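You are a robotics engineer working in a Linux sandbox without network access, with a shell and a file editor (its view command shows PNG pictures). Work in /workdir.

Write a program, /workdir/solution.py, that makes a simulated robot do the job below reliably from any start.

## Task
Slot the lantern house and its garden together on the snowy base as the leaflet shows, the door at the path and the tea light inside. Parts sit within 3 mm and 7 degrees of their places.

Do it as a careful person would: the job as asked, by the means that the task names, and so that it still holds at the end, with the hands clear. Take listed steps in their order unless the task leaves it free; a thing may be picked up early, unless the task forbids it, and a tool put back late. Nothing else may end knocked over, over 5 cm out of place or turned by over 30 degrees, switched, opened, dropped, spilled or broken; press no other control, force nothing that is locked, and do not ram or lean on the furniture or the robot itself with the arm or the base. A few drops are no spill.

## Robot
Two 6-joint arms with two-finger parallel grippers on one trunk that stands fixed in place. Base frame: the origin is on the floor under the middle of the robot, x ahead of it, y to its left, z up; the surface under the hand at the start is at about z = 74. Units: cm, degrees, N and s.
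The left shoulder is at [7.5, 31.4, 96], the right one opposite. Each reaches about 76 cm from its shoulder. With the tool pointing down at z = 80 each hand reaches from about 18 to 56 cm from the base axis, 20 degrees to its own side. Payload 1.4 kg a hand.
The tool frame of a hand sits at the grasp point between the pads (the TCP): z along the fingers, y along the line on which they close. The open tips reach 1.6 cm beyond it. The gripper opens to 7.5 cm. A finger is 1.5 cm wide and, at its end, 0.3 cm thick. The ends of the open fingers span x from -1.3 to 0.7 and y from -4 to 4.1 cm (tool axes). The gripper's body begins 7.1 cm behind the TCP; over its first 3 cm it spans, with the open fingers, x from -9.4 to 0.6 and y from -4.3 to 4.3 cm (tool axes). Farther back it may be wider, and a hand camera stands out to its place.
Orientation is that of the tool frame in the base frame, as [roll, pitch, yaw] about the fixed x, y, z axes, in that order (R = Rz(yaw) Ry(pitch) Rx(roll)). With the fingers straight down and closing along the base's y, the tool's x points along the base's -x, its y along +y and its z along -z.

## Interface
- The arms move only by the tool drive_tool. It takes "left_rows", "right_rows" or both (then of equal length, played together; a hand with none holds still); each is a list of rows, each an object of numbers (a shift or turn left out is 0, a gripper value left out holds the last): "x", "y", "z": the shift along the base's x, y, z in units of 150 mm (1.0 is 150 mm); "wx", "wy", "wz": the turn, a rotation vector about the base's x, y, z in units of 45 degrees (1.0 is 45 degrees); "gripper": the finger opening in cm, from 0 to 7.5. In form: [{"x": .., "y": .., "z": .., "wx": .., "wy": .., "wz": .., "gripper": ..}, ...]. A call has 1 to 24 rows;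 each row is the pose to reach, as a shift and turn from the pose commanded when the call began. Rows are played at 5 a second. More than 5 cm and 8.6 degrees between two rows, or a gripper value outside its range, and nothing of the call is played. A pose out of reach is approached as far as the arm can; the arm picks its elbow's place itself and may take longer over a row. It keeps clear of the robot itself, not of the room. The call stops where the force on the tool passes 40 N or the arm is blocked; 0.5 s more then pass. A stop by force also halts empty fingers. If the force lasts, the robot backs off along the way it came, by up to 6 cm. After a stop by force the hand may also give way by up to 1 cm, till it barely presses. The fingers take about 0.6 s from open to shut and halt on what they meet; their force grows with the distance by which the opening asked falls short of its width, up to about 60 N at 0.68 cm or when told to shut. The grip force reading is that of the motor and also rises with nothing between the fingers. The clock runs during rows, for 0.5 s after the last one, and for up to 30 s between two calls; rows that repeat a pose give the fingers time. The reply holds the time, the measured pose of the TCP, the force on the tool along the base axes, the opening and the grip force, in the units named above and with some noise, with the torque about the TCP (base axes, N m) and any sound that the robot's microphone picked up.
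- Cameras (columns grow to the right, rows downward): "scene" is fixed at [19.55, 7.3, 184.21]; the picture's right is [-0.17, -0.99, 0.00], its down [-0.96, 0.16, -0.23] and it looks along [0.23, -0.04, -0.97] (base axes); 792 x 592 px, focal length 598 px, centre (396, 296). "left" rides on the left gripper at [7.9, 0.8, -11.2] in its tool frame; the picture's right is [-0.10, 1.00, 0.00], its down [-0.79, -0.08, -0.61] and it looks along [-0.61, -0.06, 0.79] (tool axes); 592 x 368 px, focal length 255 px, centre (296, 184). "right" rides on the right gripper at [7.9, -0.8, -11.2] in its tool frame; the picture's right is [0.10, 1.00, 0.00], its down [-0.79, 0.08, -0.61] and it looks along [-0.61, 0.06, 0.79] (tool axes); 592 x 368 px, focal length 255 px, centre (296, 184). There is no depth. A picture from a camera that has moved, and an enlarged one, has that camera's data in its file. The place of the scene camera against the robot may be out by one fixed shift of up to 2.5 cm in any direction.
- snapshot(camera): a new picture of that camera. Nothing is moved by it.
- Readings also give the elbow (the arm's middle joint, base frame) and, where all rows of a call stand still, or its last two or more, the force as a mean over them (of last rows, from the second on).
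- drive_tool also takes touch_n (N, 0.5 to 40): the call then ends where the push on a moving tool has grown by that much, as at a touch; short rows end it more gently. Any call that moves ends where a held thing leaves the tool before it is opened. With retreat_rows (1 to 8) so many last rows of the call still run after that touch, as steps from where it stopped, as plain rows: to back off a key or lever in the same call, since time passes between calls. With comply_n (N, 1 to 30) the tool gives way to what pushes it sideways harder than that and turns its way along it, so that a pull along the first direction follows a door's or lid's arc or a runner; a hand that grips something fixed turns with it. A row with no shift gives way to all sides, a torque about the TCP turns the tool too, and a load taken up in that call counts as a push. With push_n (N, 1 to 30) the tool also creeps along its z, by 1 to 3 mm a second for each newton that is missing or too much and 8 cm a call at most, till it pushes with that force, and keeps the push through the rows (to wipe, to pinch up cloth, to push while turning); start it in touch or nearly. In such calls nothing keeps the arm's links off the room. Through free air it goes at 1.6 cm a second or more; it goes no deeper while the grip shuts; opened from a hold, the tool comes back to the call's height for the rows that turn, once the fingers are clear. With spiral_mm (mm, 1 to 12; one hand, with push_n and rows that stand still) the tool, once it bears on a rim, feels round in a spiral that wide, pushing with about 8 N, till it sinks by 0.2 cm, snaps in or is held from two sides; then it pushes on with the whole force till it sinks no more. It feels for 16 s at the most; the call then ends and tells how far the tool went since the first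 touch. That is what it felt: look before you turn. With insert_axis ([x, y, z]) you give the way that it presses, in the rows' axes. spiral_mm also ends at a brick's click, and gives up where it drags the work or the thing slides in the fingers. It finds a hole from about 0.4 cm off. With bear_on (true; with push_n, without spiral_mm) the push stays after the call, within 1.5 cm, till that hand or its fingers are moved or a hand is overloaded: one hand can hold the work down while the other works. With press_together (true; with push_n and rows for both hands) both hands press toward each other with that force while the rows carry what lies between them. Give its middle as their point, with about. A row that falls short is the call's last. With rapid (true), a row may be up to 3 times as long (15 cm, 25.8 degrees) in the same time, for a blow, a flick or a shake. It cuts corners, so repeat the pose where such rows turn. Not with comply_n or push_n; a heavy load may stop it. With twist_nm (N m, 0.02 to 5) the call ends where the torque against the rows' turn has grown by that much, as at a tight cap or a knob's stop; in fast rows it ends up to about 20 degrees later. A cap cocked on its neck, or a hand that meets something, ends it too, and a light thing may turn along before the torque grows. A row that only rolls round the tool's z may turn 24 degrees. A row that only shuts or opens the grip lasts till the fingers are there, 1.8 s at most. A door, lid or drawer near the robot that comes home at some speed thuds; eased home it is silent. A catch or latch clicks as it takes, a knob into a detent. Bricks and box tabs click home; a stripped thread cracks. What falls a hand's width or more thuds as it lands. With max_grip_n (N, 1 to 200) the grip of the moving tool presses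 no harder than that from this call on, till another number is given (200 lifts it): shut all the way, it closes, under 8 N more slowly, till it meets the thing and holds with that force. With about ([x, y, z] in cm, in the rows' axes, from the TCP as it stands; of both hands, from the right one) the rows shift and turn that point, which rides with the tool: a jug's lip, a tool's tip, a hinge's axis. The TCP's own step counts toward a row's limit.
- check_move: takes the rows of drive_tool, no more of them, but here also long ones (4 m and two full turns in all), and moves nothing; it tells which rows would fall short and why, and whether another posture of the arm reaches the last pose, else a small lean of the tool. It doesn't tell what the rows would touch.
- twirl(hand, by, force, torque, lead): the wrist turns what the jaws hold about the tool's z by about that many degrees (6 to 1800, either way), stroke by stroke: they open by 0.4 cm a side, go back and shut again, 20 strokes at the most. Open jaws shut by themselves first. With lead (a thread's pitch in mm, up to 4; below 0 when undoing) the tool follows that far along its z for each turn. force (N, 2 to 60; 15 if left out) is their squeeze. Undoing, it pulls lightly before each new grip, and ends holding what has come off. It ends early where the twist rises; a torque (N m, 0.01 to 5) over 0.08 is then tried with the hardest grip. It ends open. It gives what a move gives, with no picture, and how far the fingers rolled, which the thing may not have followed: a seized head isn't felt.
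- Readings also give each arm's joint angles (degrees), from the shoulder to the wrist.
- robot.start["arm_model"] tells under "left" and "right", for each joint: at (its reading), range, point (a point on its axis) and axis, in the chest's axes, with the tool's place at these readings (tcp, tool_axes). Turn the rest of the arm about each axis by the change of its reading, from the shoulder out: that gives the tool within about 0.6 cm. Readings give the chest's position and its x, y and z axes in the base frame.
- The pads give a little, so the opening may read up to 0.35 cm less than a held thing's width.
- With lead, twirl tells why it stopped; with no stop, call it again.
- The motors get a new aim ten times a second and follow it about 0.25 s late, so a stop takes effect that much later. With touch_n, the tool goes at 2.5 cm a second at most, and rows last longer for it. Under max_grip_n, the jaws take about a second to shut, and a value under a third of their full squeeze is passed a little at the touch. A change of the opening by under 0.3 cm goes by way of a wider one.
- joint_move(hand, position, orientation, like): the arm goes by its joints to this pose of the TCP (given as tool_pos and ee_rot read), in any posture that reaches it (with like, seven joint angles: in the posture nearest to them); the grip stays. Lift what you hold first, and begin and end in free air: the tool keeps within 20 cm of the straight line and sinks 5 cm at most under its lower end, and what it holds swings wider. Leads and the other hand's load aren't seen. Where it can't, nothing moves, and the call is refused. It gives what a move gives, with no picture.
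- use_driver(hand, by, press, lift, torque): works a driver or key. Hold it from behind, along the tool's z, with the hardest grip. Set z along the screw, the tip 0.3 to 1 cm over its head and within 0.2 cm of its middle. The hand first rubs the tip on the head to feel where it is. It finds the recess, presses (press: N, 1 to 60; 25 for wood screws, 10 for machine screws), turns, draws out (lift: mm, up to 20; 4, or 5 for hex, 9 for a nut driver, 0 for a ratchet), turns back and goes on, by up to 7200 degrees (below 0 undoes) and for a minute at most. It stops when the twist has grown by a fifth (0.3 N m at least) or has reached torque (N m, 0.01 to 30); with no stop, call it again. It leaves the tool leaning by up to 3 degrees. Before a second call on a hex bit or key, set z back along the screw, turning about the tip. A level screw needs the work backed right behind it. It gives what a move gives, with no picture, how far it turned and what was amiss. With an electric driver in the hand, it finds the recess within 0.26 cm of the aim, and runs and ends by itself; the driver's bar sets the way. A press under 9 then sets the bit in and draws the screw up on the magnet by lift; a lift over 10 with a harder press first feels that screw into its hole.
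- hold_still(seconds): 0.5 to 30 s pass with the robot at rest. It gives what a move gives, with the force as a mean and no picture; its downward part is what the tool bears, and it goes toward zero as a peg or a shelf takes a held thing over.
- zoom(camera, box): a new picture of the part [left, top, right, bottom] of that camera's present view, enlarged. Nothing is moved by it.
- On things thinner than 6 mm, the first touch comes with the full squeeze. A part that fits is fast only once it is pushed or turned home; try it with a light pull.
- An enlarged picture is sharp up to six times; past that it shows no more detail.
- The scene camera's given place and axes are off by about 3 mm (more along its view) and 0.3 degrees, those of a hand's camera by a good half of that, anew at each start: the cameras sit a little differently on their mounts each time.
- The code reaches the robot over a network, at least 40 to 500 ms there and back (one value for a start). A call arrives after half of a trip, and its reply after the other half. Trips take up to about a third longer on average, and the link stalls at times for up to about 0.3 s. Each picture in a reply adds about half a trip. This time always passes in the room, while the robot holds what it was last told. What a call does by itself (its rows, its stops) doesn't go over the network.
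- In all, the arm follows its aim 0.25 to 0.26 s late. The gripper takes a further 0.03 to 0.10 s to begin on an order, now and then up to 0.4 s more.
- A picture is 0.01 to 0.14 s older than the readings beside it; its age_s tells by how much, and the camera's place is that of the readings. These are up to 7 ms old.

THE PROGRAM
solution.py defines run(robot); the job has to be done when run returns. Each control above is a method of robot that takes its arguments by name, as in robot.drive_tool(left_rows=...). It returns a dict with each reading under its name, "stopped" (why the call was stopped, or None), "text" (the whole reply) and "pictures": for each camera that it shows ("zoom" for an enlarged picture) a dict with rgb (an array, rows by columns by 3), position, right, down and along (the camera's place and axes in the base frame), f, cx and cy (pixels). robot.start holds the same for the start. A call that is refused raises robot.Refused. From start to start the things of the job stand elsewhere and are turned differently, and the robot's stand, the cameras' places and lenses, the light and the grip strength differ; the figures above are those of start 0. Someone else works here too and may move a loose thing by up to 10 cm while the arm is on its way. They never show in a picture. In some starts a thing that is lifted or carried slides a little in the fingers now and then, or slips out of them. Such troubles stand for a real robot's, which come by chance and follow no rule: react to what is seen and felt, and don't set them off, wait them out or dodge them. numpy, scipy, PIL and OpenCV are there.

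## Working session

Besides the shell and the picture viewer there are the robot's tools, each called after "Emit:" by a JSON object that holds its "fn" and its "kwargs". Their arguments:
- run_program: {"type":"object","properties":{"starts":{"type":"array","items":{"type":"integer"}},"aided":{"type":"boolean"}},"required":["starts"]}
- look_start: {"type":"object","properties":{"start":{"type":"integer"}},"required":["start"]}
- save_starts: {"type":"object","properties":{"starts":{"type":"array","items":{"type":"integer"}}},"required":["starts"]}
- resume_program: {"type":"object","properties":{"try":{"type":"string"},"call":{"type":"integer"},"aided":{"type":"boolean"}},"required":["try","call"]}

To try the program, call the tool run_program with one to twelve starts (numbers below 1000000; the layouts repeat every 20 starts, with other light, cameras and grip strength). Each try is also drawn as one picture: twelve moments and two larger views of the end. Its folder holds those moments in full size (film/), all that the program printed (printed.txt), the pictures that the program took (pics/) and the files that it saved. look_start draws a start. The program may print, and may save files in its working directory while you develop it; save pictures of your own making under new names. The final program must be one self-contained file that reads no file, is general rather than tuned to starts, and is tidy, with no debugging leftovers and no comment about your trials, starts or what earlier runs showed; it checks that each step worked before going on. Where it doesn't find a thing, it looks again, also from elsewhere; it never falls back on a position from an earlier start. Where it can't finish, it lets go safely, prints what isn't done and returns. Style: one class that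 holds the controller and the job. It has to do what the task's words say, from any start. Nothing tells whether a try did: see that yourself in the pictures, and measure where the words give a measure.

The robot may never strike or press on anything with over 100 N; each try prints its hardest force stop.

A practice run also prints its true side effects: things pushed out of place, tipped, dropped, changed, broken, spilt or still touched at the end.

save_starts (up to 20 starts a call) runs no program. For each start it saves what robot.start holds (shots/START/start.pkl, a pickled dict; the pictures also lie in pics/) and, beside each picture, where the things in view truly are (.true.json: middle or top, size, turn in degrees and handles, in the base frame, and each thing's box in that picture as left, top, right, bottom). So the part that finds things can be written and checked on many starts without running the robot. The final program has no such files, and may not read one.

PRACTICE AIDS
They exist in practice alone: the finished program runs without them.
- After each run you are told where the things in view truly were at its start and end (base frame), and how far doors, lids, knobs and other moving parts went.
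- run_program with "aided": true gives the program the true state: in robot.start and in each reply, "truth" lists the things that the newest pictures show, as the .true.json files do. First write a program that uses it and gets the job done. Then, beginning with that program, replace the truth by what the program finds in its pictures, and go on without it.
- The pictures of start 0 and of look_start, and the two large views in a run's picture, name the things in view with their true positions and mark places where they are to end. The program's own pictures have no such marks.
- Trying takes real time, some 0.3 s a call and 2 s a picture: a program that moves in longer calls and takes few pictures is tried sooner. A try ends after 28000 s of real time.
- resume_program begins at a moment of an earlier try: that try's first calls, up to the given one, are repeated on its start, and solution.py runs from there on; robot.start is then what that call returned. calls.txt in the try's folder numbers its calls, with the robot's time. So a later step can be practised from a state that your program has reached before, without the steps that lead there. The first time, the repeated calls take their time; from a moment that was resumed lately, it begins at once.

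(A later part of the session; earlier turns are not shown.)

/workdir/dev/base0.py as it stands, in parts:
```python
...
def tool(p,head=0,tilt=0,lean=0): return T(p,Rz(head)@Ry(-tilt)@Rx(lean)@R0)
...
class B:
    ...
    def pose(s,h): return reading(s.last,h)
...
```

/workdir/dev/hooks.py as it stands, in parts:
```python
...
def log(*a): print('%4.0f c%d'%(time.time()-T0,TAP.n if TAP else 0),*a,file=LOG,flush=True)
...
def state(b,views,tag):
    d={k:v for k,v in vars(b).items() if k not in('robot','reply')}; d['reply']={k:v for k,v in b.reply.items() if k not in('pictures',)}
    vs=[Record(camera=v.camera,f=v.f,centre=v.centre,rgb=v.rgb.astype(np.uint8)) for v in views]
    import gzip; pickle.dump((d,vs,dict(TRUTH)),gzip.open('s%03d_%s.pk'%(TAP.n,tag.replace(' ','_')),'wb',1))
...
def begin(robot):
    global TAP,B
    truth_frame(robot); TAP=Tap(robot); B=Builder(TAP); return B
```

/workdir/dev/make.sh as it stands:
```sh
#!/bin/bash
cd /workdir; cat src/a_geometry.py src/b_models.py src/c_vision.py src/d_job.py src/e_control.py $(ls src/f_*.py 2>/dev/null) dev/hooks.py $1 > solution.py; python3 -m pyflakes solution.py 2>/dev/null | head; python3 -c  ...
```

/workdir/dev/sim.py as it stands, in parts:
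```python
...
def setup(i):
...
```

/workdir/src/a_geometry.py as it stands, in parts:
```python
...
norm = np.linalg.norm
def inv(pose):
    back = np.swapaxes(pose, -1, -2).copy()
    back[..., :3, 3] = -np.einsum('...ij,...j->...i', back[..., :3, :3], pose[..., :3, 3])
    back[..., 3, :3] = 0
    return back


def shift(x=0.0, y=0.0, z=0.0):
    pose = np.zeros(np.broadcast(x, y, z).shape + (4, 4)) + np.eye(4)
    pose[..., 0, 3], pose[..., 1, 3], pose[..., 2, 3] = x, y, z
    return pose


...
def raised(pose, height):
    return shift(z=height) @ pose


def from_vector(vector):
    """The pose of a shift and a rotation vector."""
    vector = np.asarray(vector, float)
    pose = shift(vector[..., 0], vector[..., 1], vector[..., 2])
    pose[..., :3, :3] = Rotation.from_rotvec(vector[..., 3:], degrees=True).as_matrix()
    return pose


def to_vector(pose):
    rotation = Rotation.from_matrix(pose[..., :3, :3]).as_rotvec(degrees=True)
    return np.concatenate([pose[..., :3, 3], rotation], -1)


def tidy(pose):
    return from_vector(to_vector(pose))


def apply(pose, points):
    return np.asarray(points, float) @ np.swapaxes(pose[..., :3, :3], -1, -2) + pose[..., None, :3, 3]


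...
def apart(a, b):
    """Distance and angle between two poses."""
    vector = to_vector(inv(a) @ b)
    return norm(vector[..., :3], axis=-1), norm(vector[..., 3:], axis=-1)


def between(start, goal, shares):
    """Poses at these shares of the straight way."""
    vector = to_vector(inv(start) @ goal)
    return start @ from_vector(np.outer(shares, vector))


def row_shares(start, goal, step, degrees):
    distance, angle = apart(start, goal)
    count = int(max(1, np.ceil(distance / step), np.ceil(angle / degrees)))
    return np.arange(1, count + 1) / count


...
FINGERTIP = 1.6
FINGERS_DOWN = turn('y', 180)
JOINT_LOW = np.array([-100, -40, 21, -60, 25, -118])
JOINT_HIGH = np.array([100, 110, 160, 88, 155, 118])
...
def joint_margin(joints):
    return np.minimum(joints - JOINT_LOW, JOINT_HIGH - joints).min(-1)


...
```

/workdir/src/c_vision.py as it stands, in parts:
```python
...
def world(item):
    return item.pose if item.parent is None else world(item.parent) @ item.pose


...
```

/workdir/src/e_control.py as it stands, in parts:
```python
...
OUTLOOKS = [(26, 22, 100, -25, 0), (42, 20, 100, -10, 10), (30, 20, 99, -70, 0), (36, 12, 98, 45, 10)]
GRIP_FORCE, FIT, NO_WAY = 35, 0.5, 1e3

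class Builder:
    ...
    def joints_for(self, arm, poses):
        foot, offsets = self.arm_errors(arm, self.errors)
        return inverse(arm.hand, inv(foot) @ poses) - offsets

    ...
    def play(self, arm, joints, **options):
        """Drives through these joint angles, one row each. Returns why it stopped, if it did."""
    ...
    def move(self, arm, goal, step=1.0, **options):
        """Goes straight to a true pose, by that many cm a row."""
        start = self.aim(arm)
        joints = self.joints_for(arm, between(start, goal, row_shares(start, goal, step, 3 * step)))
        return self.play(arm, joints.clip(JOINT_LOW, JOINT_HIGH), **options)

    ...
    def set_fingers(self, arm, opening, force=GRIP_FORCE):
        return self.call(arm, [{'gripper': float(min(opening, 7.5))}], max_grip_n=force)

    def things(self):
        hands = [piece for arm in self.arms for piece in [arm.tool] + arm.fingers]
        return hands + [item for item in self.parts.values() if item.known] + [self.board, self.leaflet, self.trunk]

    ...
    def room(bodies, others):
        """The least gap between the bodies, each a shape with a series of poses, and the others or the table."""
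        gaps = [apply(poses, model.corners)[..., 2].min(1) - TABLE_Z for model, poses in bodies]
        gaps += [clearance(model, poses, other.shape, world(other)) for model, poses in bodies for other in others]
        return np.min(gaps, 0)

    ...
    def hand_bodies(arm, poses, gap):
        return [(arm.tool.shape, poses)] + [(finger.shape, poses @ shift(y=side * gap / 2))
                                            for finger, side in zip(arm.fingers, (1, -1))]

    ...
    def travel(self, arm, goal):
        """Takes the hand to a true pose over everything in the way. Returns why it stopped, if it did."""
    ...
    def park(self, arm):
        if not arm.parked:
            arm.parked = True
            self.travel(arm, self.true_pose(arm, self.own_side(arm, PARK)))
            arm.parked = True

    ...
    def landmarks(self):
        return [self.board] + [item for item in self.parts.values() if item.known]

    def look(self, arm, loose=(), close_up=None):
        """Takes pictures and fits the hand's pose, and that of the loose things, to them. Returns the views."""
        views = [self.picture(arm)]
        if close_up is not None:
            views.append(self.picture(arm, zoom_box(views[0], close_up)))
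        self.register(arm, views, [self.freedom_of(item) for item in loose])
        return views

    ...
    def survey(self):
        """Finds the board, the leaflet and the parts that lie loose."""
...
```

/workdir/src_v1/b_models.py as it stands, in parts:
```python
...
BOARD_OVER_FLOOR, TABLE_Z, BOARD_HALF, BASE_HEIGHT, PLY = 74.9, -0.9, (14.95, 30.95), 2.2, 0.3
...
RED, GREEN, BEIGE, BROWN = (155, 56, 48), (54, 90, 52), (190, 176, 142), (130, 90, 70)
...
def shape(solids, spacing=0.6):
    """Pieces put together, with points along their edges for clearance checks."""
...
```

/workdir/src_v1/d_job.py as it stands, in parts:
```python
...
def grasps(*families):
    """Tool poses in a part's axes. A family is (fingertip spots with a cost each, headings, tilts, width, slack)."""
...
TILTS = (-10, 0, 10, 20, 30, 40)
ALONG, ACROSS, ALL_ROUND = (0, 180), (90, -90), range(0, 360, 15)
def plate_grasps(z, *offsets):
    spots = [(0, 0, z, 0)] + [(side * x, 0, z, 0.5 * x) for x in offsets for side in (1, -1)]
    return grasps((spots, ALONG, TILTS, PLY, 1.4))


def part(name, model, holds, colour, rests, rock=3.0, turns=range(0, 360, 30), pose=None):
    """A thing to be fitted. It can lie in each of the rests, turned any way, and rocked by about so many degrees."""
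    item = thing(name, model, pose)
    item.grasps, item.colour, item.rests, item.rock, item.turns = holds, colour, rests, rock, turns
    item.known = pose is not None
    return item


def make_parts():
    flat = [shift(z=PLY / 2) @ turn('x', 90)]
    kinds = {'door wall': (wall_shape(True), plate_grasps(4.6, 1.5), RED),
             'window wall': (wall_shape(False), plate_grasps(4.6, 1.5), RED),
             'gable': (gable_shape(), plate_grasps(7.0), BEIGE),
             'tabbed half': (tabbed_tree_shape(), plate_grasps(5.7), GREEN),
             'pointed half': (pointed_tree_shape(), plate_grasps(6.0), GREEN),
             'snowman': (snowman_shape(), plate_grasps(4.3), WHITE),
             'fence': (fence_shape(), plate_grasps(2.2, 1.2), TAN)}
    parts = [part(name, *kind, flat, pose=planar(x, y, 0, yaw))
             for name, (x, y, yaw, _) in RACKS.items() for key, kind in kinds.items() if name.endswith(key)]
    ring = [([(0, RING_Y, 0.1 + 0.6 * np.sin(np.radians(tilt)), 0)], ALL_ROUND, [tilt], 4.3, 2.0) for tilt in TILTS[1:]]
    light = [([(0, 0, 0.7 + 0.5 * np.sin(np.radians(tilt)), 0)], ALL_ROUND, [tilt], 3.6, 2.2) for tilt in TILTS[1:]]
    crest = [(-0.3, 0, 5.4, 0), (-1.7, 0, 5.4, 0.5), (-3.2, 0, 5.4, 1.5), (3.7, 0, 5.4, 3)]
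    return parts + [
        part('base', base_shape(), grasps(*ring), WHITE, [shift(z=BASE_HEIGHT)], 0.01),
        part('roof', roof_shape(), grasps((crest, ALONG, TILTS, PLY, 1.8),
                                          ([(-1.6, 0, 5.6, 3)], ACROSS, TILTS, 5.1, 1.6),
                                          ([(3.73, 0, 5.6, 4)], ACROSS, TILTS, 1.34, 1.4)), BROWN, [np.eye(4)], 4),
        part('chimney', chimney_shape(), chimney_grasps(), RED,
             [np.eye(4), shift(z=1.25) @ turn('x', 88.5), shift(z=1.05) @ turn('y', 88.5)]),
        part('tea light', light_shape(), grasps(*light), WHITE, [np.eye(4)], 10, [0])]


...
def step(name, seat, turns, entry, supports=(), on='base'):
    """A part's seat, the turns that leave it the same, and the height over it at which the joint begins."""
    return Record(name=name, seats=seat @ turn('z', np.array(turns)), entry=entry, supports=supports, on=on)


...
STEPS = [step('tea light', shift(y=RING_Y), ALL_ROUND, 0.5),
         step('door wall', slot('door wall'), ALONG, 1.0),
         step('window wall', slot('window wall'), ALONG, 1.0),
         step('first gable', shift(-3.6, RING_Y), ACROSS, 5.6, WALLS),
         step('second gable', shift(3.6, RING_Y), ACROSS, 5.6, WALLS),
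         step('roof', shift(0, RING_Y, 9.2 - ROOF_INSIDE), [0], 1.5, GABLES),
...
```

```bash
cd /workdir; cat > src/f_handling.py <<'E'

    # ---- planning

    def reach_cost(self, arm, poses, rise):
        joints = self.joints_for(arm, np.stack([poses, raised(poses, rise)]))
        margin = np.minimum(joint_margin(joints), joints[..., 2] - STRETCHED).min(0)
        return np.where(margin > 3, 10 / np.maximum(margin, 3), NO_WAY)

    def room_cost(self, item, poses, opening):
        """What it costs to have an open hand at these poses, by how near it comes to other things."""
        others = [other for other in self.landmarks() + [self.leaflet, self.trunk] if other is not item]
        gap = self.room(self.hand_bodies(self.arms[0], poses, opening), others)
        return np.where(gap > 0.12, 3 * np.maximum(1 - gap, 0) ** 2, NO_WAY)

    def plan(self, item, start, goals, rise):
        """The cheapest way to bring the item from the start to one of the goals, or None."""
        holds = item.grasps
        picks, puts = start @ holds.poses, goals[:, None] @ holds.poses
        costs = np.array([holds.cost + self.reach_cost(arm, picks, 3) + self.reach_cost(arm, puts, rise)
                          for arm in self.arms])
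        useful = np.flatnonzero(costs.min((0, 1)) < NO_WAY)
        if len(useful):
            costs[..., useful] += self.room_cost(item, picks[useful], holds.opening[useful])
        order = np.argsort(costs, axis=None)[:(costs < NO_WAY).sum()]
        for batch in range(0, len(order), 60):
            hand, goal, grasp = np.unravel_index(order[batch:batch + 60], costs.shape)
            total = costs[hand, goal, grasp] + self.room_cost(item, puts[goal, grasp], holds.width[grasp] + LET_GO)
            best = total.argmin()
            if total[best] < NO_WAY:
                return Record(cost=total[best], arm=self.arms[hand[best]], goal=goals[goal[best]],
                              grasp=holds.poses[grasp[best]], width=holds.width[grasp[best]],
                              opening=holds.opening[grasp[best]])
        return None

    # ---- handling

    def settle(self, arm, goal):
        """Makes up for the hand's present miss, arriving from above so that the joints' friction acts as in a descent."""
        aim = tidy(goal @ inv(arm.tool.pose) @ self.aim(arm))
        start = self.aim(arm)
        way = np.concatenate([between(start, raised(aim, 0.7), row_shares(start, raised(aim, 0.7), 1.0, 3)),
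                              raised(aim, np.array([0.7, 0.35, 0]))])
        return self.play(arm, self.joints_for(arm, way).clip(JOINT_LOW, JOINT_HIGH))

    def sink(self, arm, depth, step=0.4, touch=TOUCH):
        return self.move(arm, raised(self.aim(arm), -depth), step, touch_n=touch)

    def take(self, item, way):
        """Grips the item as planned and lifts it. Returns whether it is in the hand."""
        arm = way.arm
        self.set_fingers(arm, way.opening)
        top = apply(world(item), item.shape.corners)[:, 2].max()
        height = top + 0.8 - apply(world(item) @ way.grasp, [(0, 0, FINGERTIP)])[0, 2]
        self.travel(arm, raised(world(item) @ way.grasp, height + 1))
        self.move(arm, raised(world(item) @ way.grasp, height))
        for _ in range(4):
            self.look(arm, [item], apply(world(item), item.shape.corners))
            if item.share < FIT:
                return False
            goal = raised(world(item) @ way.grasp, height)
            distance, angle = apart(goal, arm.tool.pose)
            if distance < 0.12 and angle < 1.2:
                break
            self.settle(arm, goal)
        if self.sink(arm, arm.tool.pose[2, 3] - (world(item) @ way.grasp)[2, 3]):
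            self.move(arm, raised(self.aim(arm), height))
            return False
        self.look(arm, [item], apply(world(item), item.shape.corners))
        self.set_fingers(arm, 0)
        if not way.width - 0.45 < arm.gap < way.width + 0.15 or arm.gap < 0.1:
            self.set_fingers(arm, way.opening)
            self.move(arm, raised(self.aim(arm), height))
            return False
        slide = to_vector(inv(arm.tool.pose) @ world(item) @ way.grasp @ shift(z=1.2)) * [1, 0, 1, 0, 1, 0]
        item.parent, item.pose, arm.load = arm.tool, from_vector(slide) @ shift(z=-1.2) @ inv(way.grasp), item
        self.move(arm, raised(self.aim(arm), 2.0), 0.4)
        self.look(arm, [item], apply(world(item), item.shape.corners))
        return True

    def let_go(self, arm, parent):
        item, arm.load = arm.load, None
        item.parent, item.pose = parent, tidy(inv(world(parent)) @ world(item) if parent else world(item))
        self.set_fingers(arm, arm.gap + LET_GO)
        self.move(arm, raised(self.aim(arm), 3.5), 0.6)

    def put(self, step, way):
        arm, item, on = way.arm, way.arm.load, self.parts[step.on]
        seat, loose = inv(world(on)) @ way.goal, [item, on] + [self.parts[name] for name in step.supports]
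        height = step.entry + 0.4
        self.travel(arm, raised(world(on) @ seat, height + 2) @ inv(item.pose))
        self.move(arm, raised(world(on) @ seat, height + 0.5) @ inv(item.pose))
        for _ in range(5):
            corners = np.vstack([apply(pose, item.shape.corners) for pose in (world(item), world(on) @ seat)])
            self.look(arm, loose, corners)
            goal = raised(world(on) @ seat, height)
            miss = to_vector(inv(goal) @ world(item))
            log('  hover', miss)
            if norm(miss[:2]) < 0.05 and abs(miss[2]) < 0.2 and norm(miss[3:]) < 1.0:
                break
            self.settle(arm, goal @ inv(item.pose))
        left = world(item)[2, 3] - (world(on) @ seat)[2, 3]
        for depth in np.diff(np.linspace(0, left, int(left / 0.5) + 2)).tolist() + [0.15, 0.15, 0.15]:
            stopped = self.sink(arm, depth, 0.2, 14)
            log('  sink', to_vector(inv(world(on) @ seat) @ world(item)), 'F', self.reply[arm.hand + '_force'], arm.gap)
            if stopped:
                break
        self.look(arm, loose, corners)
        log('  seated', to_vector(inv(world(on) @ seat) @ world(item)))
        self.let_go(arm, on)
        self.look(arm, loose, corners)
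        log('  released', to_vector(inv(world(on) @ seat) @ world(item)))

    def fit(self, step):
        item = self.parts[step.name]
        way = self.plan(item, world(item), world(self.parts[step.on]) @ step.seats, step.entry + 1.5)
        if way is None:
            log('NO WAY', step.name)
            return
        log('STEP', step.name, way.arm.hand, '%.1f' % way.cost, to_vector(way.grasp @ shift(z=FINGERTIP) @ FINGERS_DOWN))
        if self.take(item, way):
            self.put(step, way)
        else:
            log('  take failed', item.share, way.arm.gap)
E
python3 - <<'E'
s=open('src/e_control.py').read()
s=s.replace("GRIP_FORCE, FIT, NO_WAY = 35, 0.5, 1e3","GRIP_FORCE, TOUCH, LET_GO, STRETCHED, FIT, NO_WAY = 35, 10, 1.1, 30, 0.45, 1e3")
open('src/e_control.py','w').write(s)
s=open('src/d_job.py').read()
s=s.replace("plate_grasps(6.0), GREEN)","pointed_grasps(), GREEN)")
s=s.replace("def part(name","""def pointed_grasps():
    \"\"\"The fingers must pass beside the other half, or else hold the tip alone.\"\"\"
    beside = [([(side * (0.98 + 1.6 * np.tan(np.radians(tilt))), 0, 5.0, 0)], [heading], [tilt], PLY, 1.4)
              for side, heading in zip((1, -1), ALONG) for tilt in (0, 10)]
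    tip = [([(0, 0, 7.0 + 0.25 * np.sin(np.radians(tilt)), 1)], ALONG, [tilt], PLY, 1.4) for tilt in TILTS[1:]]
    return grasps(*beside, *tip)


def part(name""")
open('src/d_job.py','w').write(s)
E
cat > dev/run_steps.py <<'E'
def run(robot):
    global SAVE
    b=begin(robot)
    try:
        SAVE=False; b.survey(); SAVE=True; state(b,[],'surveyed')
        for st in STEPS: b.fit(st)
        for arm in b.arms: b.park(arm)
    except Exception: log(traceback.format_exc()); print('EXC')
    state(b,[],'end')
E
dev/make.sh dev/run_steps.py; python3 - <<'E'
from dev.sim import *
import time
b=setup(8)
for st in STEPS:
    it=b.parts[st.name]; t=time.time()
    w=b.plan(it,world(it),world(b.parts[st.on])@st.seats,st.entry+1.5)
    print(st.name, w and (w.arm.hand,round(w.cost,1),to_vector(w.grasp@shift(z=FINGERTIP)@FINGERS_DOWN)),round(time.time()-t,1))
    it.parent=b.parts[st.on]; it.pose=st.seats[0]; it.known=True
E
```

```text
tea light ('left', np.float64(4.5), array([  0.  ,   0.  ,   0.95,  23.51, -23.51,  87.75])) 0.1
door wall ('left', np.float64(0.6), array([  0. ,   0. ,   4.6,   0. ,  -0. , 180. ])) 0.1
window wall ('left', np.float64(0.7), array([  0. ,   0. ,   4.6,   0. ,  -0. , 180. ])) 0.1
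first gable ('left', np.float64(0.8), array([  0.,   0.,   7.,   0., -10.,   0.])) 0.0
second gable ('left', np.float64(1.0), array([  0.,   0.,   7.,   0., -10.,   0.])) 0.0
roof ('left', np.float64(5.4), array([ -1.6 ,   0.  ,   5.6 ,  31.3 , -31.3 ,  85.99])) 0.0
chimney ('left', np.float64(1.3), array([  0.  ,   0.  ,   2.3 ,  31.26,  -0.  , 177.27])) 0.1
first tabbed half ('left', np.float64(0.7), array([  0. ,   0. ,   5.7,   0. ,  -0. , 180. ])) 0.1
second tabbed half ('left', np.float64(0.7), array([  0.  ,   0.  ,   5.7 ,  15.69,  -0.  , 179.32])) 0.0
first pointed half ('left', np.float64(4.5), array([  0.  ,   0.  ,   7.12,   0.  , -30.  ,   0.  ])) 0.0
second pointed half ('left', np.float64(3.1), array([  1.26,   0.  ,   5.  ,   0.  , -10.  ,   0.  ])) 0.0
snowman ('left', np.float64(0.6), array([ 0. ,  0. ,  4.3,  0. , -0. ,  0. ])) 0.0
fence ('left', np.float64(0.6), array([  0. ,   0. ,   2.2,   0. ,  -0. , 180. ])) 0.2
```

Emit:
{"fn": "run_program", "kwargs": {"starts": [8,10], "aided": true}}

```text
start 8: the program ran to its end; ended at 706 s after 501 calls; force stops 0; side effects: none; picture: runs/010_start8/film.png
truly, at the start (base frame, cm): snowy base middle [43.5, 17.0, 76.2], turned -90.0 degrees; battery tea light middle [61.0, 43.8, 76.2], turned -84.0 degrees; door wall middle [32.5, 38.5, 78.2], turned -90.0 degrees; window wall middle [38.0, 38.5, 78.2], turned -90.0 degrees; gable wall middle [35.5, 0.5, 79.5], turned 0.0 degrees; gable wall middle [35.5, -4.7, 79.5], turned 0.0 degrees; folded roof middle [38.8, -18.7, 77.9], turned -175.0 degrees; chimney middle [56.6, 27.7, 76.9], turned 109.0 degrees; tabbed tree half middle [43.5, 43.0, 78.8], turned -90.0 degrees; pointed tree half middle [33.5, -10.2, 79.0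], turned 0.0 degrees; tabbed tree half middle [43.5, 34.5, 78.8], turned -90.0 degrees; pointed tree half middle [42.0, -10.2, 79.0], turned 0.0 degrees; picket fence middle [49.5, 42.5, 76.8], turned -90.0 degrees; snowman middle [49.5, 34.0, 78.1], turned -90.0 degrees; teal project board middle [44.5, 17.0, 74.9], turned -90.0 degrees
truly, at the end (base frame, cm): snowy base middle [45.4, 17.7, 76.2], turned -94.0 degrees; door wall middle [45.1, 17.8, 79.4], turned 86.0 degrees; window wall middle [50.6, 17.4, 79.4], turned 87.0 degrees; gable wall middle [36.4, 1.8, 79.5], turned -3.0 degrees; gable wall middle [47.6, 14.0, 81.7], turned -3.0 degrees; folded roof middle [47.8, 17.1, 84.8], turned -94.0 degrees; chimney middle [47.7, 15.4, 87.6], turned 86.0 degrees; tabbed tree half middle [51.6, 44.0, 75.9], turned -83.0 degrees; pointed tree half middle [43.5, 10.0, 81.2], turned 5.0 degrees; tabbed tree half middle [46.7, 25.1, 81.0], turned -88.0 degrees; pointed tree half middle [42.3, -9.3, 79.0], turned -3.0 degrees; picket fence middle [55.8, 42.8, 75.0], turned -95.0 degrees; snowman middle [41.0, 14.0, 79.4], turned -113.0 degrees; teal project board middle [46.4, 17.7, 74.9], turned -93.0 degrees

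start 10: the program ran to its end; ended at 628 s after 414 calls; force stops 0; side effects: none; picture: runs/010_start10/film.png
truly, at the start (base frame, cm): snowy base middle [34.5, 12.1, 76.2], turned 19.0 degrees; battery tea light middle [52.4, 15.7, 76.6], turned 118.0 degrees; door wall middle [26.5, 33.5, 78.2], turned -89.0 degrees; window wall middle [32.0, 33.6, 78.2], turned -89.0 degrees; gable wall middle [30.1, -4.5, 79.5], turned 1.0 degrees; gable wall middle [30.2, -9.7, 79.5], turned 1.0 degrees; folded roof middle [41.8, -23.5, 77.9], turned -58.0 degrees; chimney middle [59.3, -12.8, 76.0], turned 92.0 degrees; tabbed tree half middle [37.5, 38.1, 78.8], turned -89.0 degrees; pointed tree half middle [28.2, -15.2, 79.0], turned 1.0 degrees; tabbed tree half middle [37.6, 29.6, 78.8], turned -89.0 degrees; pointed tree half middle [36.7, -15.1, 79.0], turned 1.0 degrees; picket fence middle [43.5, 37.7, 76.8], turned -89.0 degrees; snowman middle [43.6, 29.2, 78.1], turned -89.0 degrees; teal project board middle [38.8, 12.2, 74.9], turned -89.0 degrees; lantern house leaflet middle [69.2, 14.9, 87.3], turned -96.0 degrees
truly, at the end (base frame, cm): snowy base middle [32.9, -7.1, 76.2], turned -2.0 degrees; battery tea light middle [33.1, -4.6, 78.8], turned 43.0 degrees; door wall middle [32.9, -7.3, 79.4], turned 178.0 degrees; window wall middle [33.1, -1.8, 79.4], turned 178.0 degrees; gable wall middle [22.7, -20.8, 79.5], turned -20.0 degrees; gable wall middle [36.6, -4.7, 81.7], turned -92.0 degrees; folded roof middle [31.5, -15.4, 78.2], turned 2.0 degrees; chimney middle [56.6, -12.9, 76.0], turned 71.0 degrees; tabbed tree half middle [40.1, 18.4, 75.0], turned -131.0 degrees; pointed tree half middle [18.1, -30.5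, 79.0], turned -20.0 degrees; tabbed tree half middle [24.7, -3.2, 80.0], turned -2.0 degrees; pointed tree half middle [25.3, -33.1, 79.0], turned -20.0 degrees; picket fence middle [49.8, 12.1, 76.8], turned -110.0 degrees; snowman middle [45.6, -6.1, 75.0], turned 170.0 degrees
```

```bash
cd /workdir; sed -n '/STEP tea/,$p' runs/010_start10/log.txt | cut -c6-170 | head -120
```

```text
c35 STEP tea light left 2.9 [ 0.   0.   0.7  0.  -0.  75. ]
c42   reg left True [-0.46  0.15  0.12 -0.28 -0.39  0.09] sp 0.27 0.43 board 0.95/582 all 0.87 0.7s
c42        tea light 0.86/203 [ 0.01  0.04  0.01 -0.4  -0.76  0.02] err [-0.03 -0.01 -0.06] yaw -0.2/117.1 tilt 0.9/0
c45   reg left True [-0.09  0.02  0.02 -0.05 -0.1  -0.05] sp 0.08 0.20 board 0.96/582 all 0.86 0.9s
c45        tea light 0.84/206 [ 0.   -0.    0.    0.04 -0.04 -0.49] err [-0.03 -0.01 -0.06] yaw -0.7/117.1 tilt 0.9/0
c48   reg left True [-0.07  0.01 -0.03  0.01 -0.07 -0.11] sp 0.08 0.19 board 0.94/621 all 0.87 1.1s
c48        tea light 0.85/225 [ 0.   -0.01  0.    0.22 -0.07  0.15] err [-0.03 -0.01 -0.05] yaw -0.5/117.1 tilt 1.1/0
c51   reg left True [-0.05  0.01  0.01  0.   -0.09  0.02] sp 0.13 0.27 board 0.92/540 all 0.83 1.0s
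c51        tea light 0.82/243 [ 0.    0.    0.02  0.01 -0.07  0.6 ] err [-0.02 -0.01 -0.03] yaw 0.1/117.1 tilt 1.2/0
c55   reg left True [-0.06  0.02  0.1  -0.12  0.01  0.  ] sp 0.11 0.24 board 0.95/639 all 0.83 0.7s
c55        tea light 0.68/256 [-0.1  -0.01 -0.04 -0.22 -0.54  0.29] err [-0.02  0.09 -0.03] yaw -1.0/117.1 tilt 1.5/0
c61   reg left True [-0.17 -0.05 -0.09 -0.13  0.17 -0.06] sp 0.20 0.35 board 0.92/841 all 0.84 1.2s
c61        tea light 0.57/211 [ 0.04 -0.   -0.02  0.01  2.29  0.2 ] err [ 0.02 -0.04 -0.04] yaw -57.0/61.1 tilt 2.3/1
c61        base 0.88/629 [-0.06  0.25 -0.    0.    0.   -0.03] err [ 0.02 -0.01  0.17] yaw 17.8/18.1 tilt 0.0/0
c61   hover [ 0.43 -0.11  0.72 -2.22  0.58  0.17]
c64   reg left True [-0.07  0.06 -0.05 -0.05  0.18 -0.12] sp 0.09 0.19 board 0.91/800 all 0.84 1.7s
c64        tea light 0.59/221 [ 0.09  0.02  0.06 -0.62  4.72  0.21] err [ 0.07 -0.02 -0.09] yaw -57.7/60.1 tilt 5.1/1
c64        base 0.89/644 [ 0.   -0.01 -0.    0.    0.    0.05] err [ 0.02 -0.02  0.17] yaw 17.9/18.1 tilt 0.0/0
c64   hover [-0.19 -0.11 -0.02 -4.71  2.06 -0.52]
c67   reg left True [-0.04 -0.   -0.04 -0.05  0.19 -0.03] sp 0.08 0.17 board 0.90/789 all 0.84 1.5s
c67        tea light 0.46/222 [ 0.23 -0.    0.08 -1.34  2.64  0.02] err [-0.2  -0.13 -0.15] yaw -57.2/61.1 tilt 3.1/6
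c67        base 0.95/607 [-0.01 -0.02 -0.    0.    0.    0.01] err [ 0.01 -0.04  0.17] yaw 17.9/18.1 tilt 0.0/0
c67   hover [-0.11 -0.27 -0.1  -2.53  1.76 -0.1 ]
c70   reg left True [-0.05  0.03 -0.06 -0.06  0.1  -0.09] sp 0.08 0.17 board 0.91/752 all 0.83 1.4s
c70        tea light 0.36/237 [ 0.34  0.02  0.03 -0.18 -0.87  0.02] err [-0.44 -0.16 -0.24] yaw -56.9/61.1 tilt 1.2/9
c70        base 0.97/615 [-0.   -0.01 -0.    0.    0.    0.04] err [ 0.01 -0.05  0.17] yaw 17.9/18.1 tilt 0.0/0
c70   hover [-0.12 -0.29  0.01  1.13  0.08  0.13]
c73   reg left True [ 0.07 -0.07 -0.04 -0.08  0.08  0.22] sp 0.08 0.17 board 0.92/756 all 0.85 1.6s
c73        tea light 0.43/236 [ 0.19  0.1   0.08 -0.05  3.67  0.31] err [-0.68 -0.2  -0.28] yaw -57.4/61.1 tilt 3.6/8
c73        base 0.97/650 [ 0.    0.01 -0.    0.    0.   -0.01] err [ 0.01 -0.04  0.17] yaw 17.9/18.1 tilt 0.0/0
c73   hover [-0.1  -0.27 -0.12 -3.41  1.11 -0.3 ]
c75   sink [-0.02 -0.04  0.39 -0.33 -0.13 -0.07] F [0.5, -0.4, 1.0] 3.38
c76   sink [-0.04  0.03 -0.05 -0.31 -0.14  0.02] F [0.8, 0.0, 1.9] 3.38
c77   sink [-0.03  0.02 -0.06 -0.3  -0.16  0.02] F [-0.1, -0.5, 2.9] 3.38
c78   sink [-0.04 -0.01 -0.13 -0.29 -0.17 -0.08] F [-0.2, -1.0, 8.3] 3.38
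c79   sink [-0.07  0.02 -0.18 -0.38 -0.16  0.02] F [-0.6, -0.4, 10.6] 3.38
c81   reg left True [-0.02 -0.02 -0.14  0.01  0.1  -0.05] sp 0.14 0.28 board 0.90/717 all 0.84 1.8s
c81        tea light 0.24/167 [-0.02  0.04 -0.01  0.41 -0.35 -0.08] err [-0.65 -0.12 -0.39] yaw -57.0/62.1 tilt 0.8/11
c81        base 0.97/661 [-0.   -0.   -0.    0.    0.    0.03] err [ 0.01 -0.04  0.17] yaw 18.0/18.1 tilt 0.0/0
c81   seated [-0.04 -0.03 -0.03 -0.25 -0.74  0.04]
c85   reg left True [-0.    0.07  0.09 -0.19  0.12 -0.05] sp 0.11 0.24 board 0.90/812 all 0.87 1.6s
c85        tea light 0.66/156 [ 0.03 -0.04 -0.09  1.31  2.46 -0.76] err [-0.02  0.02  0.03] yaw -57.8/65.1 tilt 2.3/0
c85        base 0.95/704 [-0.    0.   -0.    0.    0.   -0.02] err [ 0.01 -0.04  0.16] yaw 17.9/18.1 tilt 0.0/0
c85   released [-0.06 -0.06 -0.11 -1.6   1.7  -0.7 ]
c85 STEP door wall left 0.9 [  0.    0.    4.6   0.   -0.  180. ]
c92   reg left True [ 0.26  0.02  0.19 -0.16  0.61  0.04] sp 0.21 0.47 board 0.96/979 all 0.88 1.3s
c92        door wall 0.74/374 [ 0.03 -0.02 -0.   -0.39 -0.14  0.08] err [ 0.   -0.05 -0.  ] yaw -89.9/-89.9 tilt 0.4/0
c95   reg left True [ 0.04 -0.03  0.02 -0.03  0.06 -0.01] sp 0.08 0.19 board 0.97/988 all 0.88 1.1s
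c95        door wall 0.73/349 [ 0.01 -0.01 -0.   -0.07 -0.05  0.05] err [-0.   -0.05 -0.01] yaw -89.9/-89.9 tilt 0.5/0
c98   reg left True [-0.02 -0.02  0.02 -0.03 -0.   -0.07] sp 0.08 0.18 board 0.97/974 all 0.88 1.4s
c98        door wall 0.75/364 [-0.   -0.   -0.   -0.    0.04  0.02] err [-0.01 -0.05 -0.01] yaw -89.9/-89.9 tilt 0.5/0
c101   reg left True [ 0.03  0.04 -0.01 -0.04  0.09 -0.09] sp 0.12 0.25 board 0.95/920 all 0.87 1.4s
c101        door wall 0.68/393 [ 0.    0.    0.    0.07 -0.05  0.01] err [-0.01 -0.05 -0.01] yaw -89.8/-89.9 tilt 0.4/0
c105   reg left True [ 0.   -0.03  0.05  0.02 -0.02 -0.01] sp 0.11 0.23 board 0.95/980 all 0.88 0.8s
c105        door wall 0.76/273 [-0.1   0.01  0.02 -0.2  -0.01 -0.29] err [-0.06 -0.04  0.02] yaw -89.3/-89.9 tilt 0.6/0
c111   reg left True [-0.15  0.15 -0.03 -0.15 -0.   -0.13] sp 0.15 0.33 board 0.97/1570 all 0.89 1.8s
c111        door wall 0.73/268 [-0.    0.    0.12  0.13 -0.67 -0.06] err [-0.05  0.06  0.05] yaw -162.0/-161.9 tilt 1.0/1
c111        base 0.91/551 [ 0.    0.05 -0.   -0.    0.   -0.09] err [0.01 0.01 0.16] yaw 17.9/18.1 tilt 0.0/0
c111   hover [-0.14 -0.11  0.44  0.05  0.97  0.13]
c114   reg left True [ 0.   -0.01 -0.02 -0.01  0.    0.16] sp 0.08 0.18 board 0.96/1521 all 0.89 1.2s
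c114        door wall 0.76/265 [-0.02 -0.01  0.07 -0.02  0.08  0.03] err [-0.02 -0.01  0.05] yaw -162.1/-161.9 tilt 0.3/0
c114        base 0.92/577 [ 0.01  0.   -0.   -0.    0.   -0.01] err [0.02 0.01 0.16] yaw 17.9/18.1 tilt 0.0/0
c114   hover [-0.05  0.04 -0.06 -0.26 -0.04  0.1 ]
c117   reg left True [ 0.03 -0.06  0.01 -0.02  0.01  0.13] sp 0.07 0.16 board 0.97/1502 all 0.89 1.7s
c117        door wall 0.76/269 [-0.01  0.    0.03  0.01 -0.01 -0.03] err [0.06 0.02 0.  ] yaw -162.4/-162.9 tilt 0.0/0
c117        base 0.92/578 [ 0.    0.   -0.   -0.    0.    0.01] err [0.02 0.01 0.16] yaw 17.9/18.1 tilt 0.0/0
c117   hover [-0.04  0.02 -0.01  0.05 -0.02 -0.26]
c118   sink [-0.07 -0.02  0.93  0.1  -0.04 -0.33] F [0.8, -0.7, -0.6] 0.26
c119   sink [-0.06 -0.04  0.45  0.1   0.06 -0.32] F [0.1, 0.7, 0.8] 0.26
c120   sink [-0.03  0.03 -0.09  0.11 -0.04 -0.31] F [-0.6, 0.2, 0.4] 0.26
c121   sink [-0.01  0.04 -0.14  0.22 -0.04 -0.31] F [2.2, -0.2, 4.8] 0.26
c122   sink [ 0.    0.02 -0.19  0.12 -0.05 -0.31] F [-0.1, -0.1, 6.7] 0.26
c123   sink [ 0.05  0.06 -0.22  0.13 -0.15 -0.3 ] F [-1.0, 0.9, 8.0] 0.26
c125   reg left True [-0.06  0.08 -0.1  -0.02 -0.06 -0.09] sp 0.13 0.28 board 0.97/1564 all 0.89 1.8s
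c125        door wall 0.70/197 [-0.01 -0.01  0.02 -0.01 -0.09  0.1 ] err [ 0.07  0.05 -0.02] yaw -162.5/-162.9 tilt 0.1/0
c125        base 0.91/578 [-0. -0. -0. -0.  0. -0.] err [0.01 0.01 0.16] yaw 17.9/18.1 tilt 0.0/0
c125   seated [-0.07  0.   -0.13  0.14  0.02 -0.32]
c129   reg left True [-0.06 -0.01  0.1  -0.05  0.06  0.02] sp 0.10 0.24 board 0.97/1472 all 0.89 1.6s
c129        door wall 0.69/285 [-0.01 -0.   -0.01 -0.16  0.06  0.  ] err [ 0.08  0.04 -0.02] yaw -162.4/-162.9 tilt 0.1/0
c129        base 0.92/590 [ 0.   -0.   -0.   -0.    0.    0.02] err [0.02 0.01 0.16] yaw 17.9/18.1 tilt 0.0/0
c129   released [-0.07  0.   -0.13 -0.02  0.07 -0.32]
c129 STEP window wall left 0.6 [  0.    0.    4.6   0.   -0.  180. ]
c136   reg left True [ 0.06 -0.02  0.05 -0.09  0.12 -0.02] sp 0.17 0.36 board 0.97/1588 all 0.89 1.1s
c136        window wall 0.82/359 [ 0.04 -0.04 -0.01 -0.56 -0.17  0.12] err [-0.01 -0.07 -0.01] yaw -89.9/-89.9 tilt 0.6/0
c139   reg left True [ 0.02 -0.03  0.02 -0.05  0.03 -0.01] sp 0.08 0.18 board 0.97/1530 all 0.88 1.4s
c139        window wall 0.77/353 [ 0.01 -0.01 -0.   -0.06 -0.1   0.01] err [-0.01 -0.08 -0.01] yaw -89.9/-89.9 tilt 0.7/0
c142   reg left True [ 0.02 -0.   -0.02 -0.05  0.07 -0.03] sp 0.12 0.25 board 0.96/1524 all 0.87 1.4s
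c142        window wall 0.71/385 [ 0.    0.01 -0.    0.07 -0.04  0.07] err [-0.   -0.08 -0.01] yaw -89.8/-89.9 tilt 0.6/0
c146   reg left True [-0.01 -0.01  0.04  0.03 -0.09 -0.02] sp 0.11 0.23 board 0.97/1506 all 0.88 1.0s
c146        window wall 0.81/274 [-0.1   0.01  0.01 -0.23 -0.2  -0.36] err [-0.06 -0.04 -0.01] yaw -89.3/-89.9 tilt 0.9/1
c152   reg left True [-0.1   0.1  -0.04  0.13  0.01 -0.06] sp 0.15 0.33 board 0.95/1592 all 0.89 1.7s
c152        window wall 0.77/268 [-0.03  0.    0.04  0.07 -0.15 -0.09] err [ 0.02  0.08 -0.02] yaw -162.0/-161.9 tilt 0.2/0
c152        base 0.93/471 [-0.01  0.01 -0.    0.    0.    0.05] err [0.01 0.02 0.16] yaw 17.9/18.1 tilt 0.0/0
c152   hover [-0.14  0.    0.47  0.1   0.15  0.07]
c155   reg left True [-0.06  0.06  0.01  0.06 -0.04 -0.05] sp 0.08 0.18 board 0.95/1550 all 0.89 1.6s
c155        window wall 0.72/269 [-0.01 -0.    0.03  0.04  0.   -0.01] err [ 0.02  0.09 -0.01] yaw -162.0/-161.9 tilt 0.2/0
c155        base 0.93/460 [-0.   -0.   -0.    0.    0.   -0.01] err [0.01 0.02 0.16] yaw 17.9/18.1 tilt 0.0/0
c155   hover [ 0.04 -0.06 -0.02  0.15  0.18  0.05]
c158   reg left True [ 0.01  0.02 -0.01  0.04  0.03 -0.01] sp 0.07 0.17 board 0.95/1522 all 0.89 1.9s
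c158        window wall 0.74/265 [-0.01 -0.    0.03 -0.05  0.1   0.03] err [ 0.03  0.01 -0.06] yaw -162.1/-161.9 tilt 0.0/0
c158        base 0.93/468 [ 0.01  0.   -0.    0.    0.    0.01] err [0.01 0.02 0.16] yaw 17.9/18.1 tilt 0.0/0
c158   hover [-0.02  0.04 -0.07  0.06  0.    0.02]
c159   sink [-0.09  0.04  0.85 -0.02 -0.01  0.05] F [0.9, -0.2, 0.3] 0.25
c160   sink [-0.05 -0.04  0.44 -0.13 -0.01  0.04] F [0.1, -1.0, 0.9] 0.25
c161   sink [-0.04 -0.03 -0.   -0.13 -0.01  0.03] F [-0.7, 0.4, 0.7] 0.25
c162   sink [-0.01  0.01 -0.13 -0.04 -0.01 -0.08] F [-0.1, -0.4, 0.6] 0.25
c163   sink [-0.01  0.01 -0.19 -0.04 -0.02 -0.09] F [1.0, 0.5, 3.6] 0.25
c164   sink [ 0.03  0.05 -0.22 -0.14 -0.12 -0.09] F [0.2, 0.7, 4.9] 0.25
c166   reg left True [-0.05  0.02 -0.03  0.09 -0.03 -0.  ] sp 0.13 0.28 board 0.94/1552 all 0.88 2.0s
c166        window wall 0.72/197 [ 0.   -0.01  0.05 -0.01  0.37  0.15] err [ 0.01  0.01 -0.11] yaw -162.3/-161.9 tilt 0.4/0
c166        base 0.91/461 [ 0.    0.   -0.    0.    0.    0.03] err [0.01 0.02 0.16] yaw 18.0/18.1 tilt 0.0/0
c166   seated [ 0.03  0.03 -0.22  0.   -0.43 -0.27]
c170   reg left True [-0.08  0.06  0.03 -0.01 -0.04 -0.08] sp 0.11 0.24 board 0.97/1473 all 0.89 2.0s
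c170        window wall 0.72/291 [-0.02 -0.    0.06 -0.05  0.19 -0.  ] err [ 0.    0.01 -0.05] yaw -162.3/-161.9 tilt 0.2/0
c170        base 0.91/475 [-0.01 -0.   -0.    0.    0.   -0.02] err [0.   0.02 0.16] yaw 17.9/18.1 tilt 0.0/0
c170   released [ 0.01  0.03 -0.16 -0.05 -0.24 -0.27]
c170 STEP first gable left 0.7 [  0.   0.   7.   0. -10.   0.]
c176   reg left True [ 0.1   0.04  0.05 -0.25  0.01  0.23] sp 0.15 0.35 board 0.96/1429 all 0.87 1.6s
c176        first gable 0.58/264 [-0.    0.03  0.   -1.67  0.08 -0.23] err [ 0.01  0.19 -0.  ] yaw -0.2/0.1 tilt 1.7/0
c179   reg left True [-0.03  0.04 -0.03 -0.1  -0.07  0.04] sp 0.08 0.18 board 0.94/1444 all 0.87 1.5s
```

```bash
cd /workdir; cat > dev/brief.sh <<'E'
#!/bin/bash
grep -E 'STEP|!|fail|seated|released|False|NO WAY|Error|NOTE' $1/log.txt | cut -c6-${2:-170}
E
chmod +x dev/brief.sh; dev/brief.sh runs/010_start10 | sed -n 10,70p; sed -n '/STEP first gable/,/STEP second gable/p' runs/010_start10/log.txt | cut -c6-150 | tail -22
```

```text
c170 STEP first gable left 0.7 [  0.   0.   7.   0. -10.   0.]
c179   take failed 0.4201468501990193 1.73
c179 STEP second gable left 0.8 [  0.   0.   7.   0. -10.   0.]
c232   seated [-0.04  0.09  0.45 -0.06 -0.15  0.23]
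c236   released [-0.04  0.07  0.44  0.16 -0.21  0.28]
c236 STEP roof right 1.6 [ -0.3   0.    5.4   0.  -30.    0. ]
c274   seated [ 0.19  0.05 -0.06  0.11 -1.16  0.4 ]
c278   released [ 0.06 -0.02 -0.24  0.03 -5.14  0.05]
c278 STEP chimney right 4.3 [  0.    0.    2.3   0.  -40.    0. ]
c291   reg right False [0. 0. 0. 0. 0. 0.] sp 0.12 0.24 board 0.59/518 all 0.46 3.0s
c291   take failed 0.0736679813880257 4.4
c291 STEP first tabbed half left 1.7 [  0.    0.    5.7   0.  -20.    0. ]
c332   seated [ 0.29 -0.36 -0.01 -1.08 -0.93  0.94]
c336   released [ 0.34 -0.14 -0.03 -0.69 -0.84  0.56]
c336 STEP second tabbed half left 0.6 [  0.    0.    5.7   0.   -0.  180. ]
c363    ! stopped in row 4 (left hand): the held thing left the tool; the commanded pose is now the measured one ['stopped in row 4 (left hand): the held thing left 
c366   reg left False [ 0.  0. -0.  0.  0.  0.] sp 0.14 0.32 board 0.11/1239 all 0.08 3.9s
c369   reg left False [ 0.  0. -0.  0.  0.  0.] sp 0.14 0.32 board 0.10/1264 all 0.07 4.5s
c377   reg left False [ 0.  0. -0.  0.  0.  0.] sp 0.14 0.32 board 0.09/1237 all 0.08 4.4s
c377   seated [ 0.04  0.01 -0.49 -0.32  0.01 -0.32]
c381   reg left False [0. 0. 0. 0. 0. 0.] sp 0.14 0.32 board 0.10/1236 all 0.07 4.0s
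c381   released [ 0.04  0.01 -0.49 -0.32  0.01 -0.32]
c381 STEP first pointed half right 2.9 [  1.26   0.     5.     0.   -10.     0.  ]
c389   reg right False [-0. -0.  0.  0.  0.  0.] sp 0.17 0.36 board 0.10/1185 all 0.08 2.9s
c389   take failed 0.013467682802538995 1.69
c389 STEP second pointed half left 2.7 [  0.     0.     7.09   0.   -20.     0.  ]
c398   reg left False [0. 0. 0. 0. 0. 0.] sp 0.15 0.33 board 0.09/1259 all 0.08 3.2s
c398   take failed 0.015849011740116957 1.71
c398 STEP snowman left 0.6 [ 0.   0.   4.3  0.  -0.   0. ]
c405   reg left False [ 0.  0. -0.  0.  0.  0.] sp 0.16 0.35 board 0.02/1520 all 0.02 3.5s
c405   take failed 0.0 1.71
c405 STEP fence left 0.5 [  0.    0.    2.2   0.   -0.  180. ]
c412   reg left False [ 0.  0. -0.  0.  0.  0.] sp 0.16 0.35 board 0.00/1349 all 0.00 3.1s
c412   take failed 0.008471812104400497 1.71
c170 STEP first gable left 0.7 [  0.   0.   7.   0. -10.   0.]
c176   reg left True [ 0.1   0.04  0.05 -0.25  0.01  0.23] sp 0.15 0.35 board 0.96/1429 all 0.87 1.6s
c176        first gable 0.58/264 [-0.    0.03  0.   -1.67  0.08 -0.23] err [ 0.01  0.19 -0.  ] yaw -0.2/0.1 tilt 1.7/0
c179   reg left True [-0.03  0.04 -0.03 -0.1  -0.07  0.04] sp 0.08 0.18 board 0.94/1444 all 0.87 1.5s
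c179        first gable 0.42/123 [-0.   -0.02  0.   -2.2   0.03 -0.12] err [ 0.01  0.34 -0.01] yaw -0.4/0.1 tilt 3.9/0
c179   take failed 0.4201468501990193 1.73
c179 STEP second gable left 0.8 [  0.   0.   7.   0. -10.   0.]
```

View /workdir/runs/010_start10/film.png

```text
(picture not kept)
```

```bash
cd /workdir; sed -n '/STEP second tabbed/,/STEP first pointed/p' runs/010_start10/log.txt | cut -c6-150 | grep -v ' reg .* True' | head -24; sed -n '345,365p' runs/010_start10/calls.txt | cut -c1-200; dev/brief.sh runs/010_start8 130
```

```text
c336 STEP second tabbed half left 0.6 [  0.    0.    5.7   0.   -0.  180. ]
c343        second tabbed half 0.73/251 [ 0.02  0.   -0.    0.15  0.47 -0.15] err [-0.08  0.   -0.  ] yaw -90.2/-89.9 tilt 0.5/0
c346        second tabbed half 0.67/335 [-0.01  0.15 -0.    0.78  0.15 -3.45] err [ 0.02 -0.   -0.01] yaw -93.6/-89.9 tilt 1.1/0
c349        second tabbed half 0.81/349 [-0.    0.12 -0.    0.65  0.11 -2.74] err [ 0.1  -0.01 -0.01] yaw -96.3/-89.9 tilt 1.7/0
c352        second tabbed half 0.64/317 [-0.    0.13 -0.    0.71  0.03 -2.84] err [ 0.18 -0.02 -0.  ] yaw -99.2/-89.9 tilt 2.4/0
c356        second tabbed half 0.54/322 [-0.    0.16 -0.    0.95  0.03 -3.55] err [ 0.28 -0.03 -0.  ] yaw -102.7/-89.9 tilt 3.3/0
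c360        second tabbed half 0.56/250 [ 0.02 -0.08 -0.01  0.95  0.21 -0.4 ] err [-0.11  0.05 -1.32] yaw -96.1/-91.9 tilt 2.0/1
c363    ! stopped in row 4 (left hand): the held thing left the tool; the commanded pose is now the measured one ['stopped in row 4 (left hand): 
c366   reg left False [ 0.  0. -0.  0.  0.  0.] sp 0.14 0.32 board 0.11/1239 all 0.08 3.9s
c366        second tabbed half 0.04/173 [-0.  0.  0. -0.  0.  0.] err [ 2.44 -4.73  7.14] yaw -161.6/-131.9 tilt 0.4/90
c366        base 0.02/198 [ 0.  0. -0. -0. -0. -0.] err [ 1.84 19.16  0.15] yaw 18.2/-2.9 tilt 0.0/0
c366   hover [ 0.01 -0.05  0.64 -0.09  0.42  0.19]
c369   reg left False [ 0.  0. -0.  0.  0.  0.] sp 0.14 0.32 board 0.10/1264 all 0.07 4.5s
c369        second tabbed half 0.02/181 [-0.  0.  0.  0. -0. -0.] err [ 2.53 -4.77  6.48] yaw -162.0/-131.9 tilt 0.3/90
c369        base 0.03/214 [ 0.  0. -0. -0. -0. -0.] err [ 1.84 19.16  0.15] yaw 18.2/-2.9 tilt 0.0/0
c369   hover [-0.04  0.   -0.02 -0.29  0.03 -0.23]
c370   sink [-0.11 -0.    0.96 -0.34  0.05 -0.26] F [-0.1, 0.2, 1.4] 0.01
c371   sink [ 0.01 -0.06  0.38 -0.34 -0.05 -0.26] F [-1.6, 0.6, 0.7] 0.01
c372   sink [ 0.    0.01  0.03 -0.34  0.05 -0.36] F [1.6, -0.3, 0.4] 0.01
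c373   sink [-0.01 -0.05 -0.22 -0.34  0.05 -0.36] F [0.1, -0.3, 0.5] 0.01
c374   sink [ 0.01 -0.05 -0.38 -0.34  0.05 -0.26] F [-1.4, 0.8, 0.8] 0.01
c375   sink [ 0.02 -0.01 -0.5  -0.34 -0.05 -0.36] F [-0.4, 0.0, 0.3] 0.01
c377   reg left False [ 0.  0. -0.  0.  0.  0.] sp 0.14 0.32 board 0.09/1237 all 0.08 4.4s
c377        second tabbed half 0.03/100 [-0.  0.  0. -0. -0. -0.] err [ 2.46 -4.8   4.61] yaw -162.1/-131.9 tilt 0.3/90
345 503.0 s snapshot
346 503.2 s zoom
347 506.1 s drive_tool
348 506.3 s snapshot
349 506.5 s zoom
350 509.4 s drive_tool
351 509.6 s snapshot
352 509.8 s zoom
353 512.6 s drive_tool
354 514.9 s drive_tool
355 515.0 s snapshot
356 515.3 s zoom
357 518.6 s drive_tool
358 520.3 s drive_tool
359 520.5 s snapshot
360 520.7 s zoom
361 523.6 s drive_tool
362 526.2 s drive_tool
363 527.9 s drive_tool
364 529.5 s drive_tool
365 529.7 s snapshot
c29 STEP tea light left 4.3 [  0.     0.     1.02   5.24 -39.77  14.38]
c79   seated [ 0.4   0.11  0.19  0.26 -0.8  -0.34]
c83   released [ 0.13  0.03 -0.    0.81 -0.96  1.81]
c83 STEP door wall left 0.6 [  0.    0.    4.6   0.   -0.  180. ]
c124   seated [-0.06  0.05 -0.29  0.02  0.26 -0.06]
c128   released [-0.1   0.03 -0.26 -0.09  0.34  0.19]
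c128 STEP window wall left 0.6 [  0.    0.    4.6   0.   -0.  180. ]
c169   seated [-0.01  0.02 -0.33 -0.03 -0.55 -0.4 ]
c173   released [-0.01  0.01 -0.28  0.14 -0.35 -0.38]
c173 STEP first gable left 0.7 [  0.   0.   7.   0. -10.   0.]
c182   take failed 0.2145265594872601 1.72
c182 STEP second gable left 0.9 [  0.   0.   7.   0. -10.   0.]
c234   seated [-0.13 -0.01 -0.19  0.52  0.74 -0.22]
c238   released [-0.11 -0.   -0.15  0.4   0.77 -0.16]
c238 STEP roof left 5.5 [ -1.6    0.     5.6   31.3  -31.3   85.99]
c282   seated [ 0.32  0.21 -0.04  0.67 -0.73 -1.05]
c286   released [ 0.53  0.22 -0.46  1.42 -6.15  0.09]
c286 STEP chimney left 0.9 [  0.    0.    2.3   0.  -10.    0. ]
c327   seated [ 0.16 -0.01 -0.16  0.1  -1.48 -0.09]
c331   released [ 0.2  -0.02 -0.21  0.11 -2.28  0.41]
c331 STEP first tabbed half left 0.7 [  0.    0.    5.7   0.   -0.  180. ]
c361   reg left False [-0.  0.  0.  0.  0.  0.] sp 0.15 0.35 board 0.37/810 all 0.45 4.0s
c364   reg left False [0. 0. 0. 0. 0. 0.] sp 0.15 0.35 board 0.28/767 all 0.41 3.8s
c372   reg left False [0. 0. 0. 0. 0. 0.] sp 0.16 0.35 board 0.28/808 all 0.38 4.0s
c372   seated [ 0.51  0.05  0.55  0.15 -1.84  0.13]
c376   reg left False [-0.  0.  0.  0.  0.  0.] sp 0.15 0.35 board 0.47/746 all 0.41 3.6s
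c376   released [ 0.51  0.05  0.55  0.15 -1.84  0.13]
c376 STEP second tabbed half left 0.7 [  0.     0.     5.7   15.69  -0.   179.32]
c383   reg left False [0. 0. 0. 0. 0. 0.] sp 0.16 0.34 board 0.42/1299 all 0.37 2.9s
c383   take failed 0.19124191073773886 1.68
c383 NO WAY first pointed half
c383 STEP second pointed half left 0.9 [  1.26   0.     5.     0.   -10.     0.  ]
c437   seated [-0.03 -0.58 -0.22  0.55  0.84 -2.18]
c441   released [-0.14 -0.81 -0.27  0.83  0.67 -2.07]
c441 STEP snowman left 0.6 [ 0.   0.   4.3  0.  -0.   0. ]
c488   seated [ 0.25 -0.1   0.67 -0.16  0.94  0.53]
c492   released [ 0.29 -0.12  0.69 -1.22  1.04  0.51]
c492 STEP fence left 0.6 [  0.    0.    2.2   0.   -0.  180. ]
c499   take failed 0.2702676103635842 1.73
```

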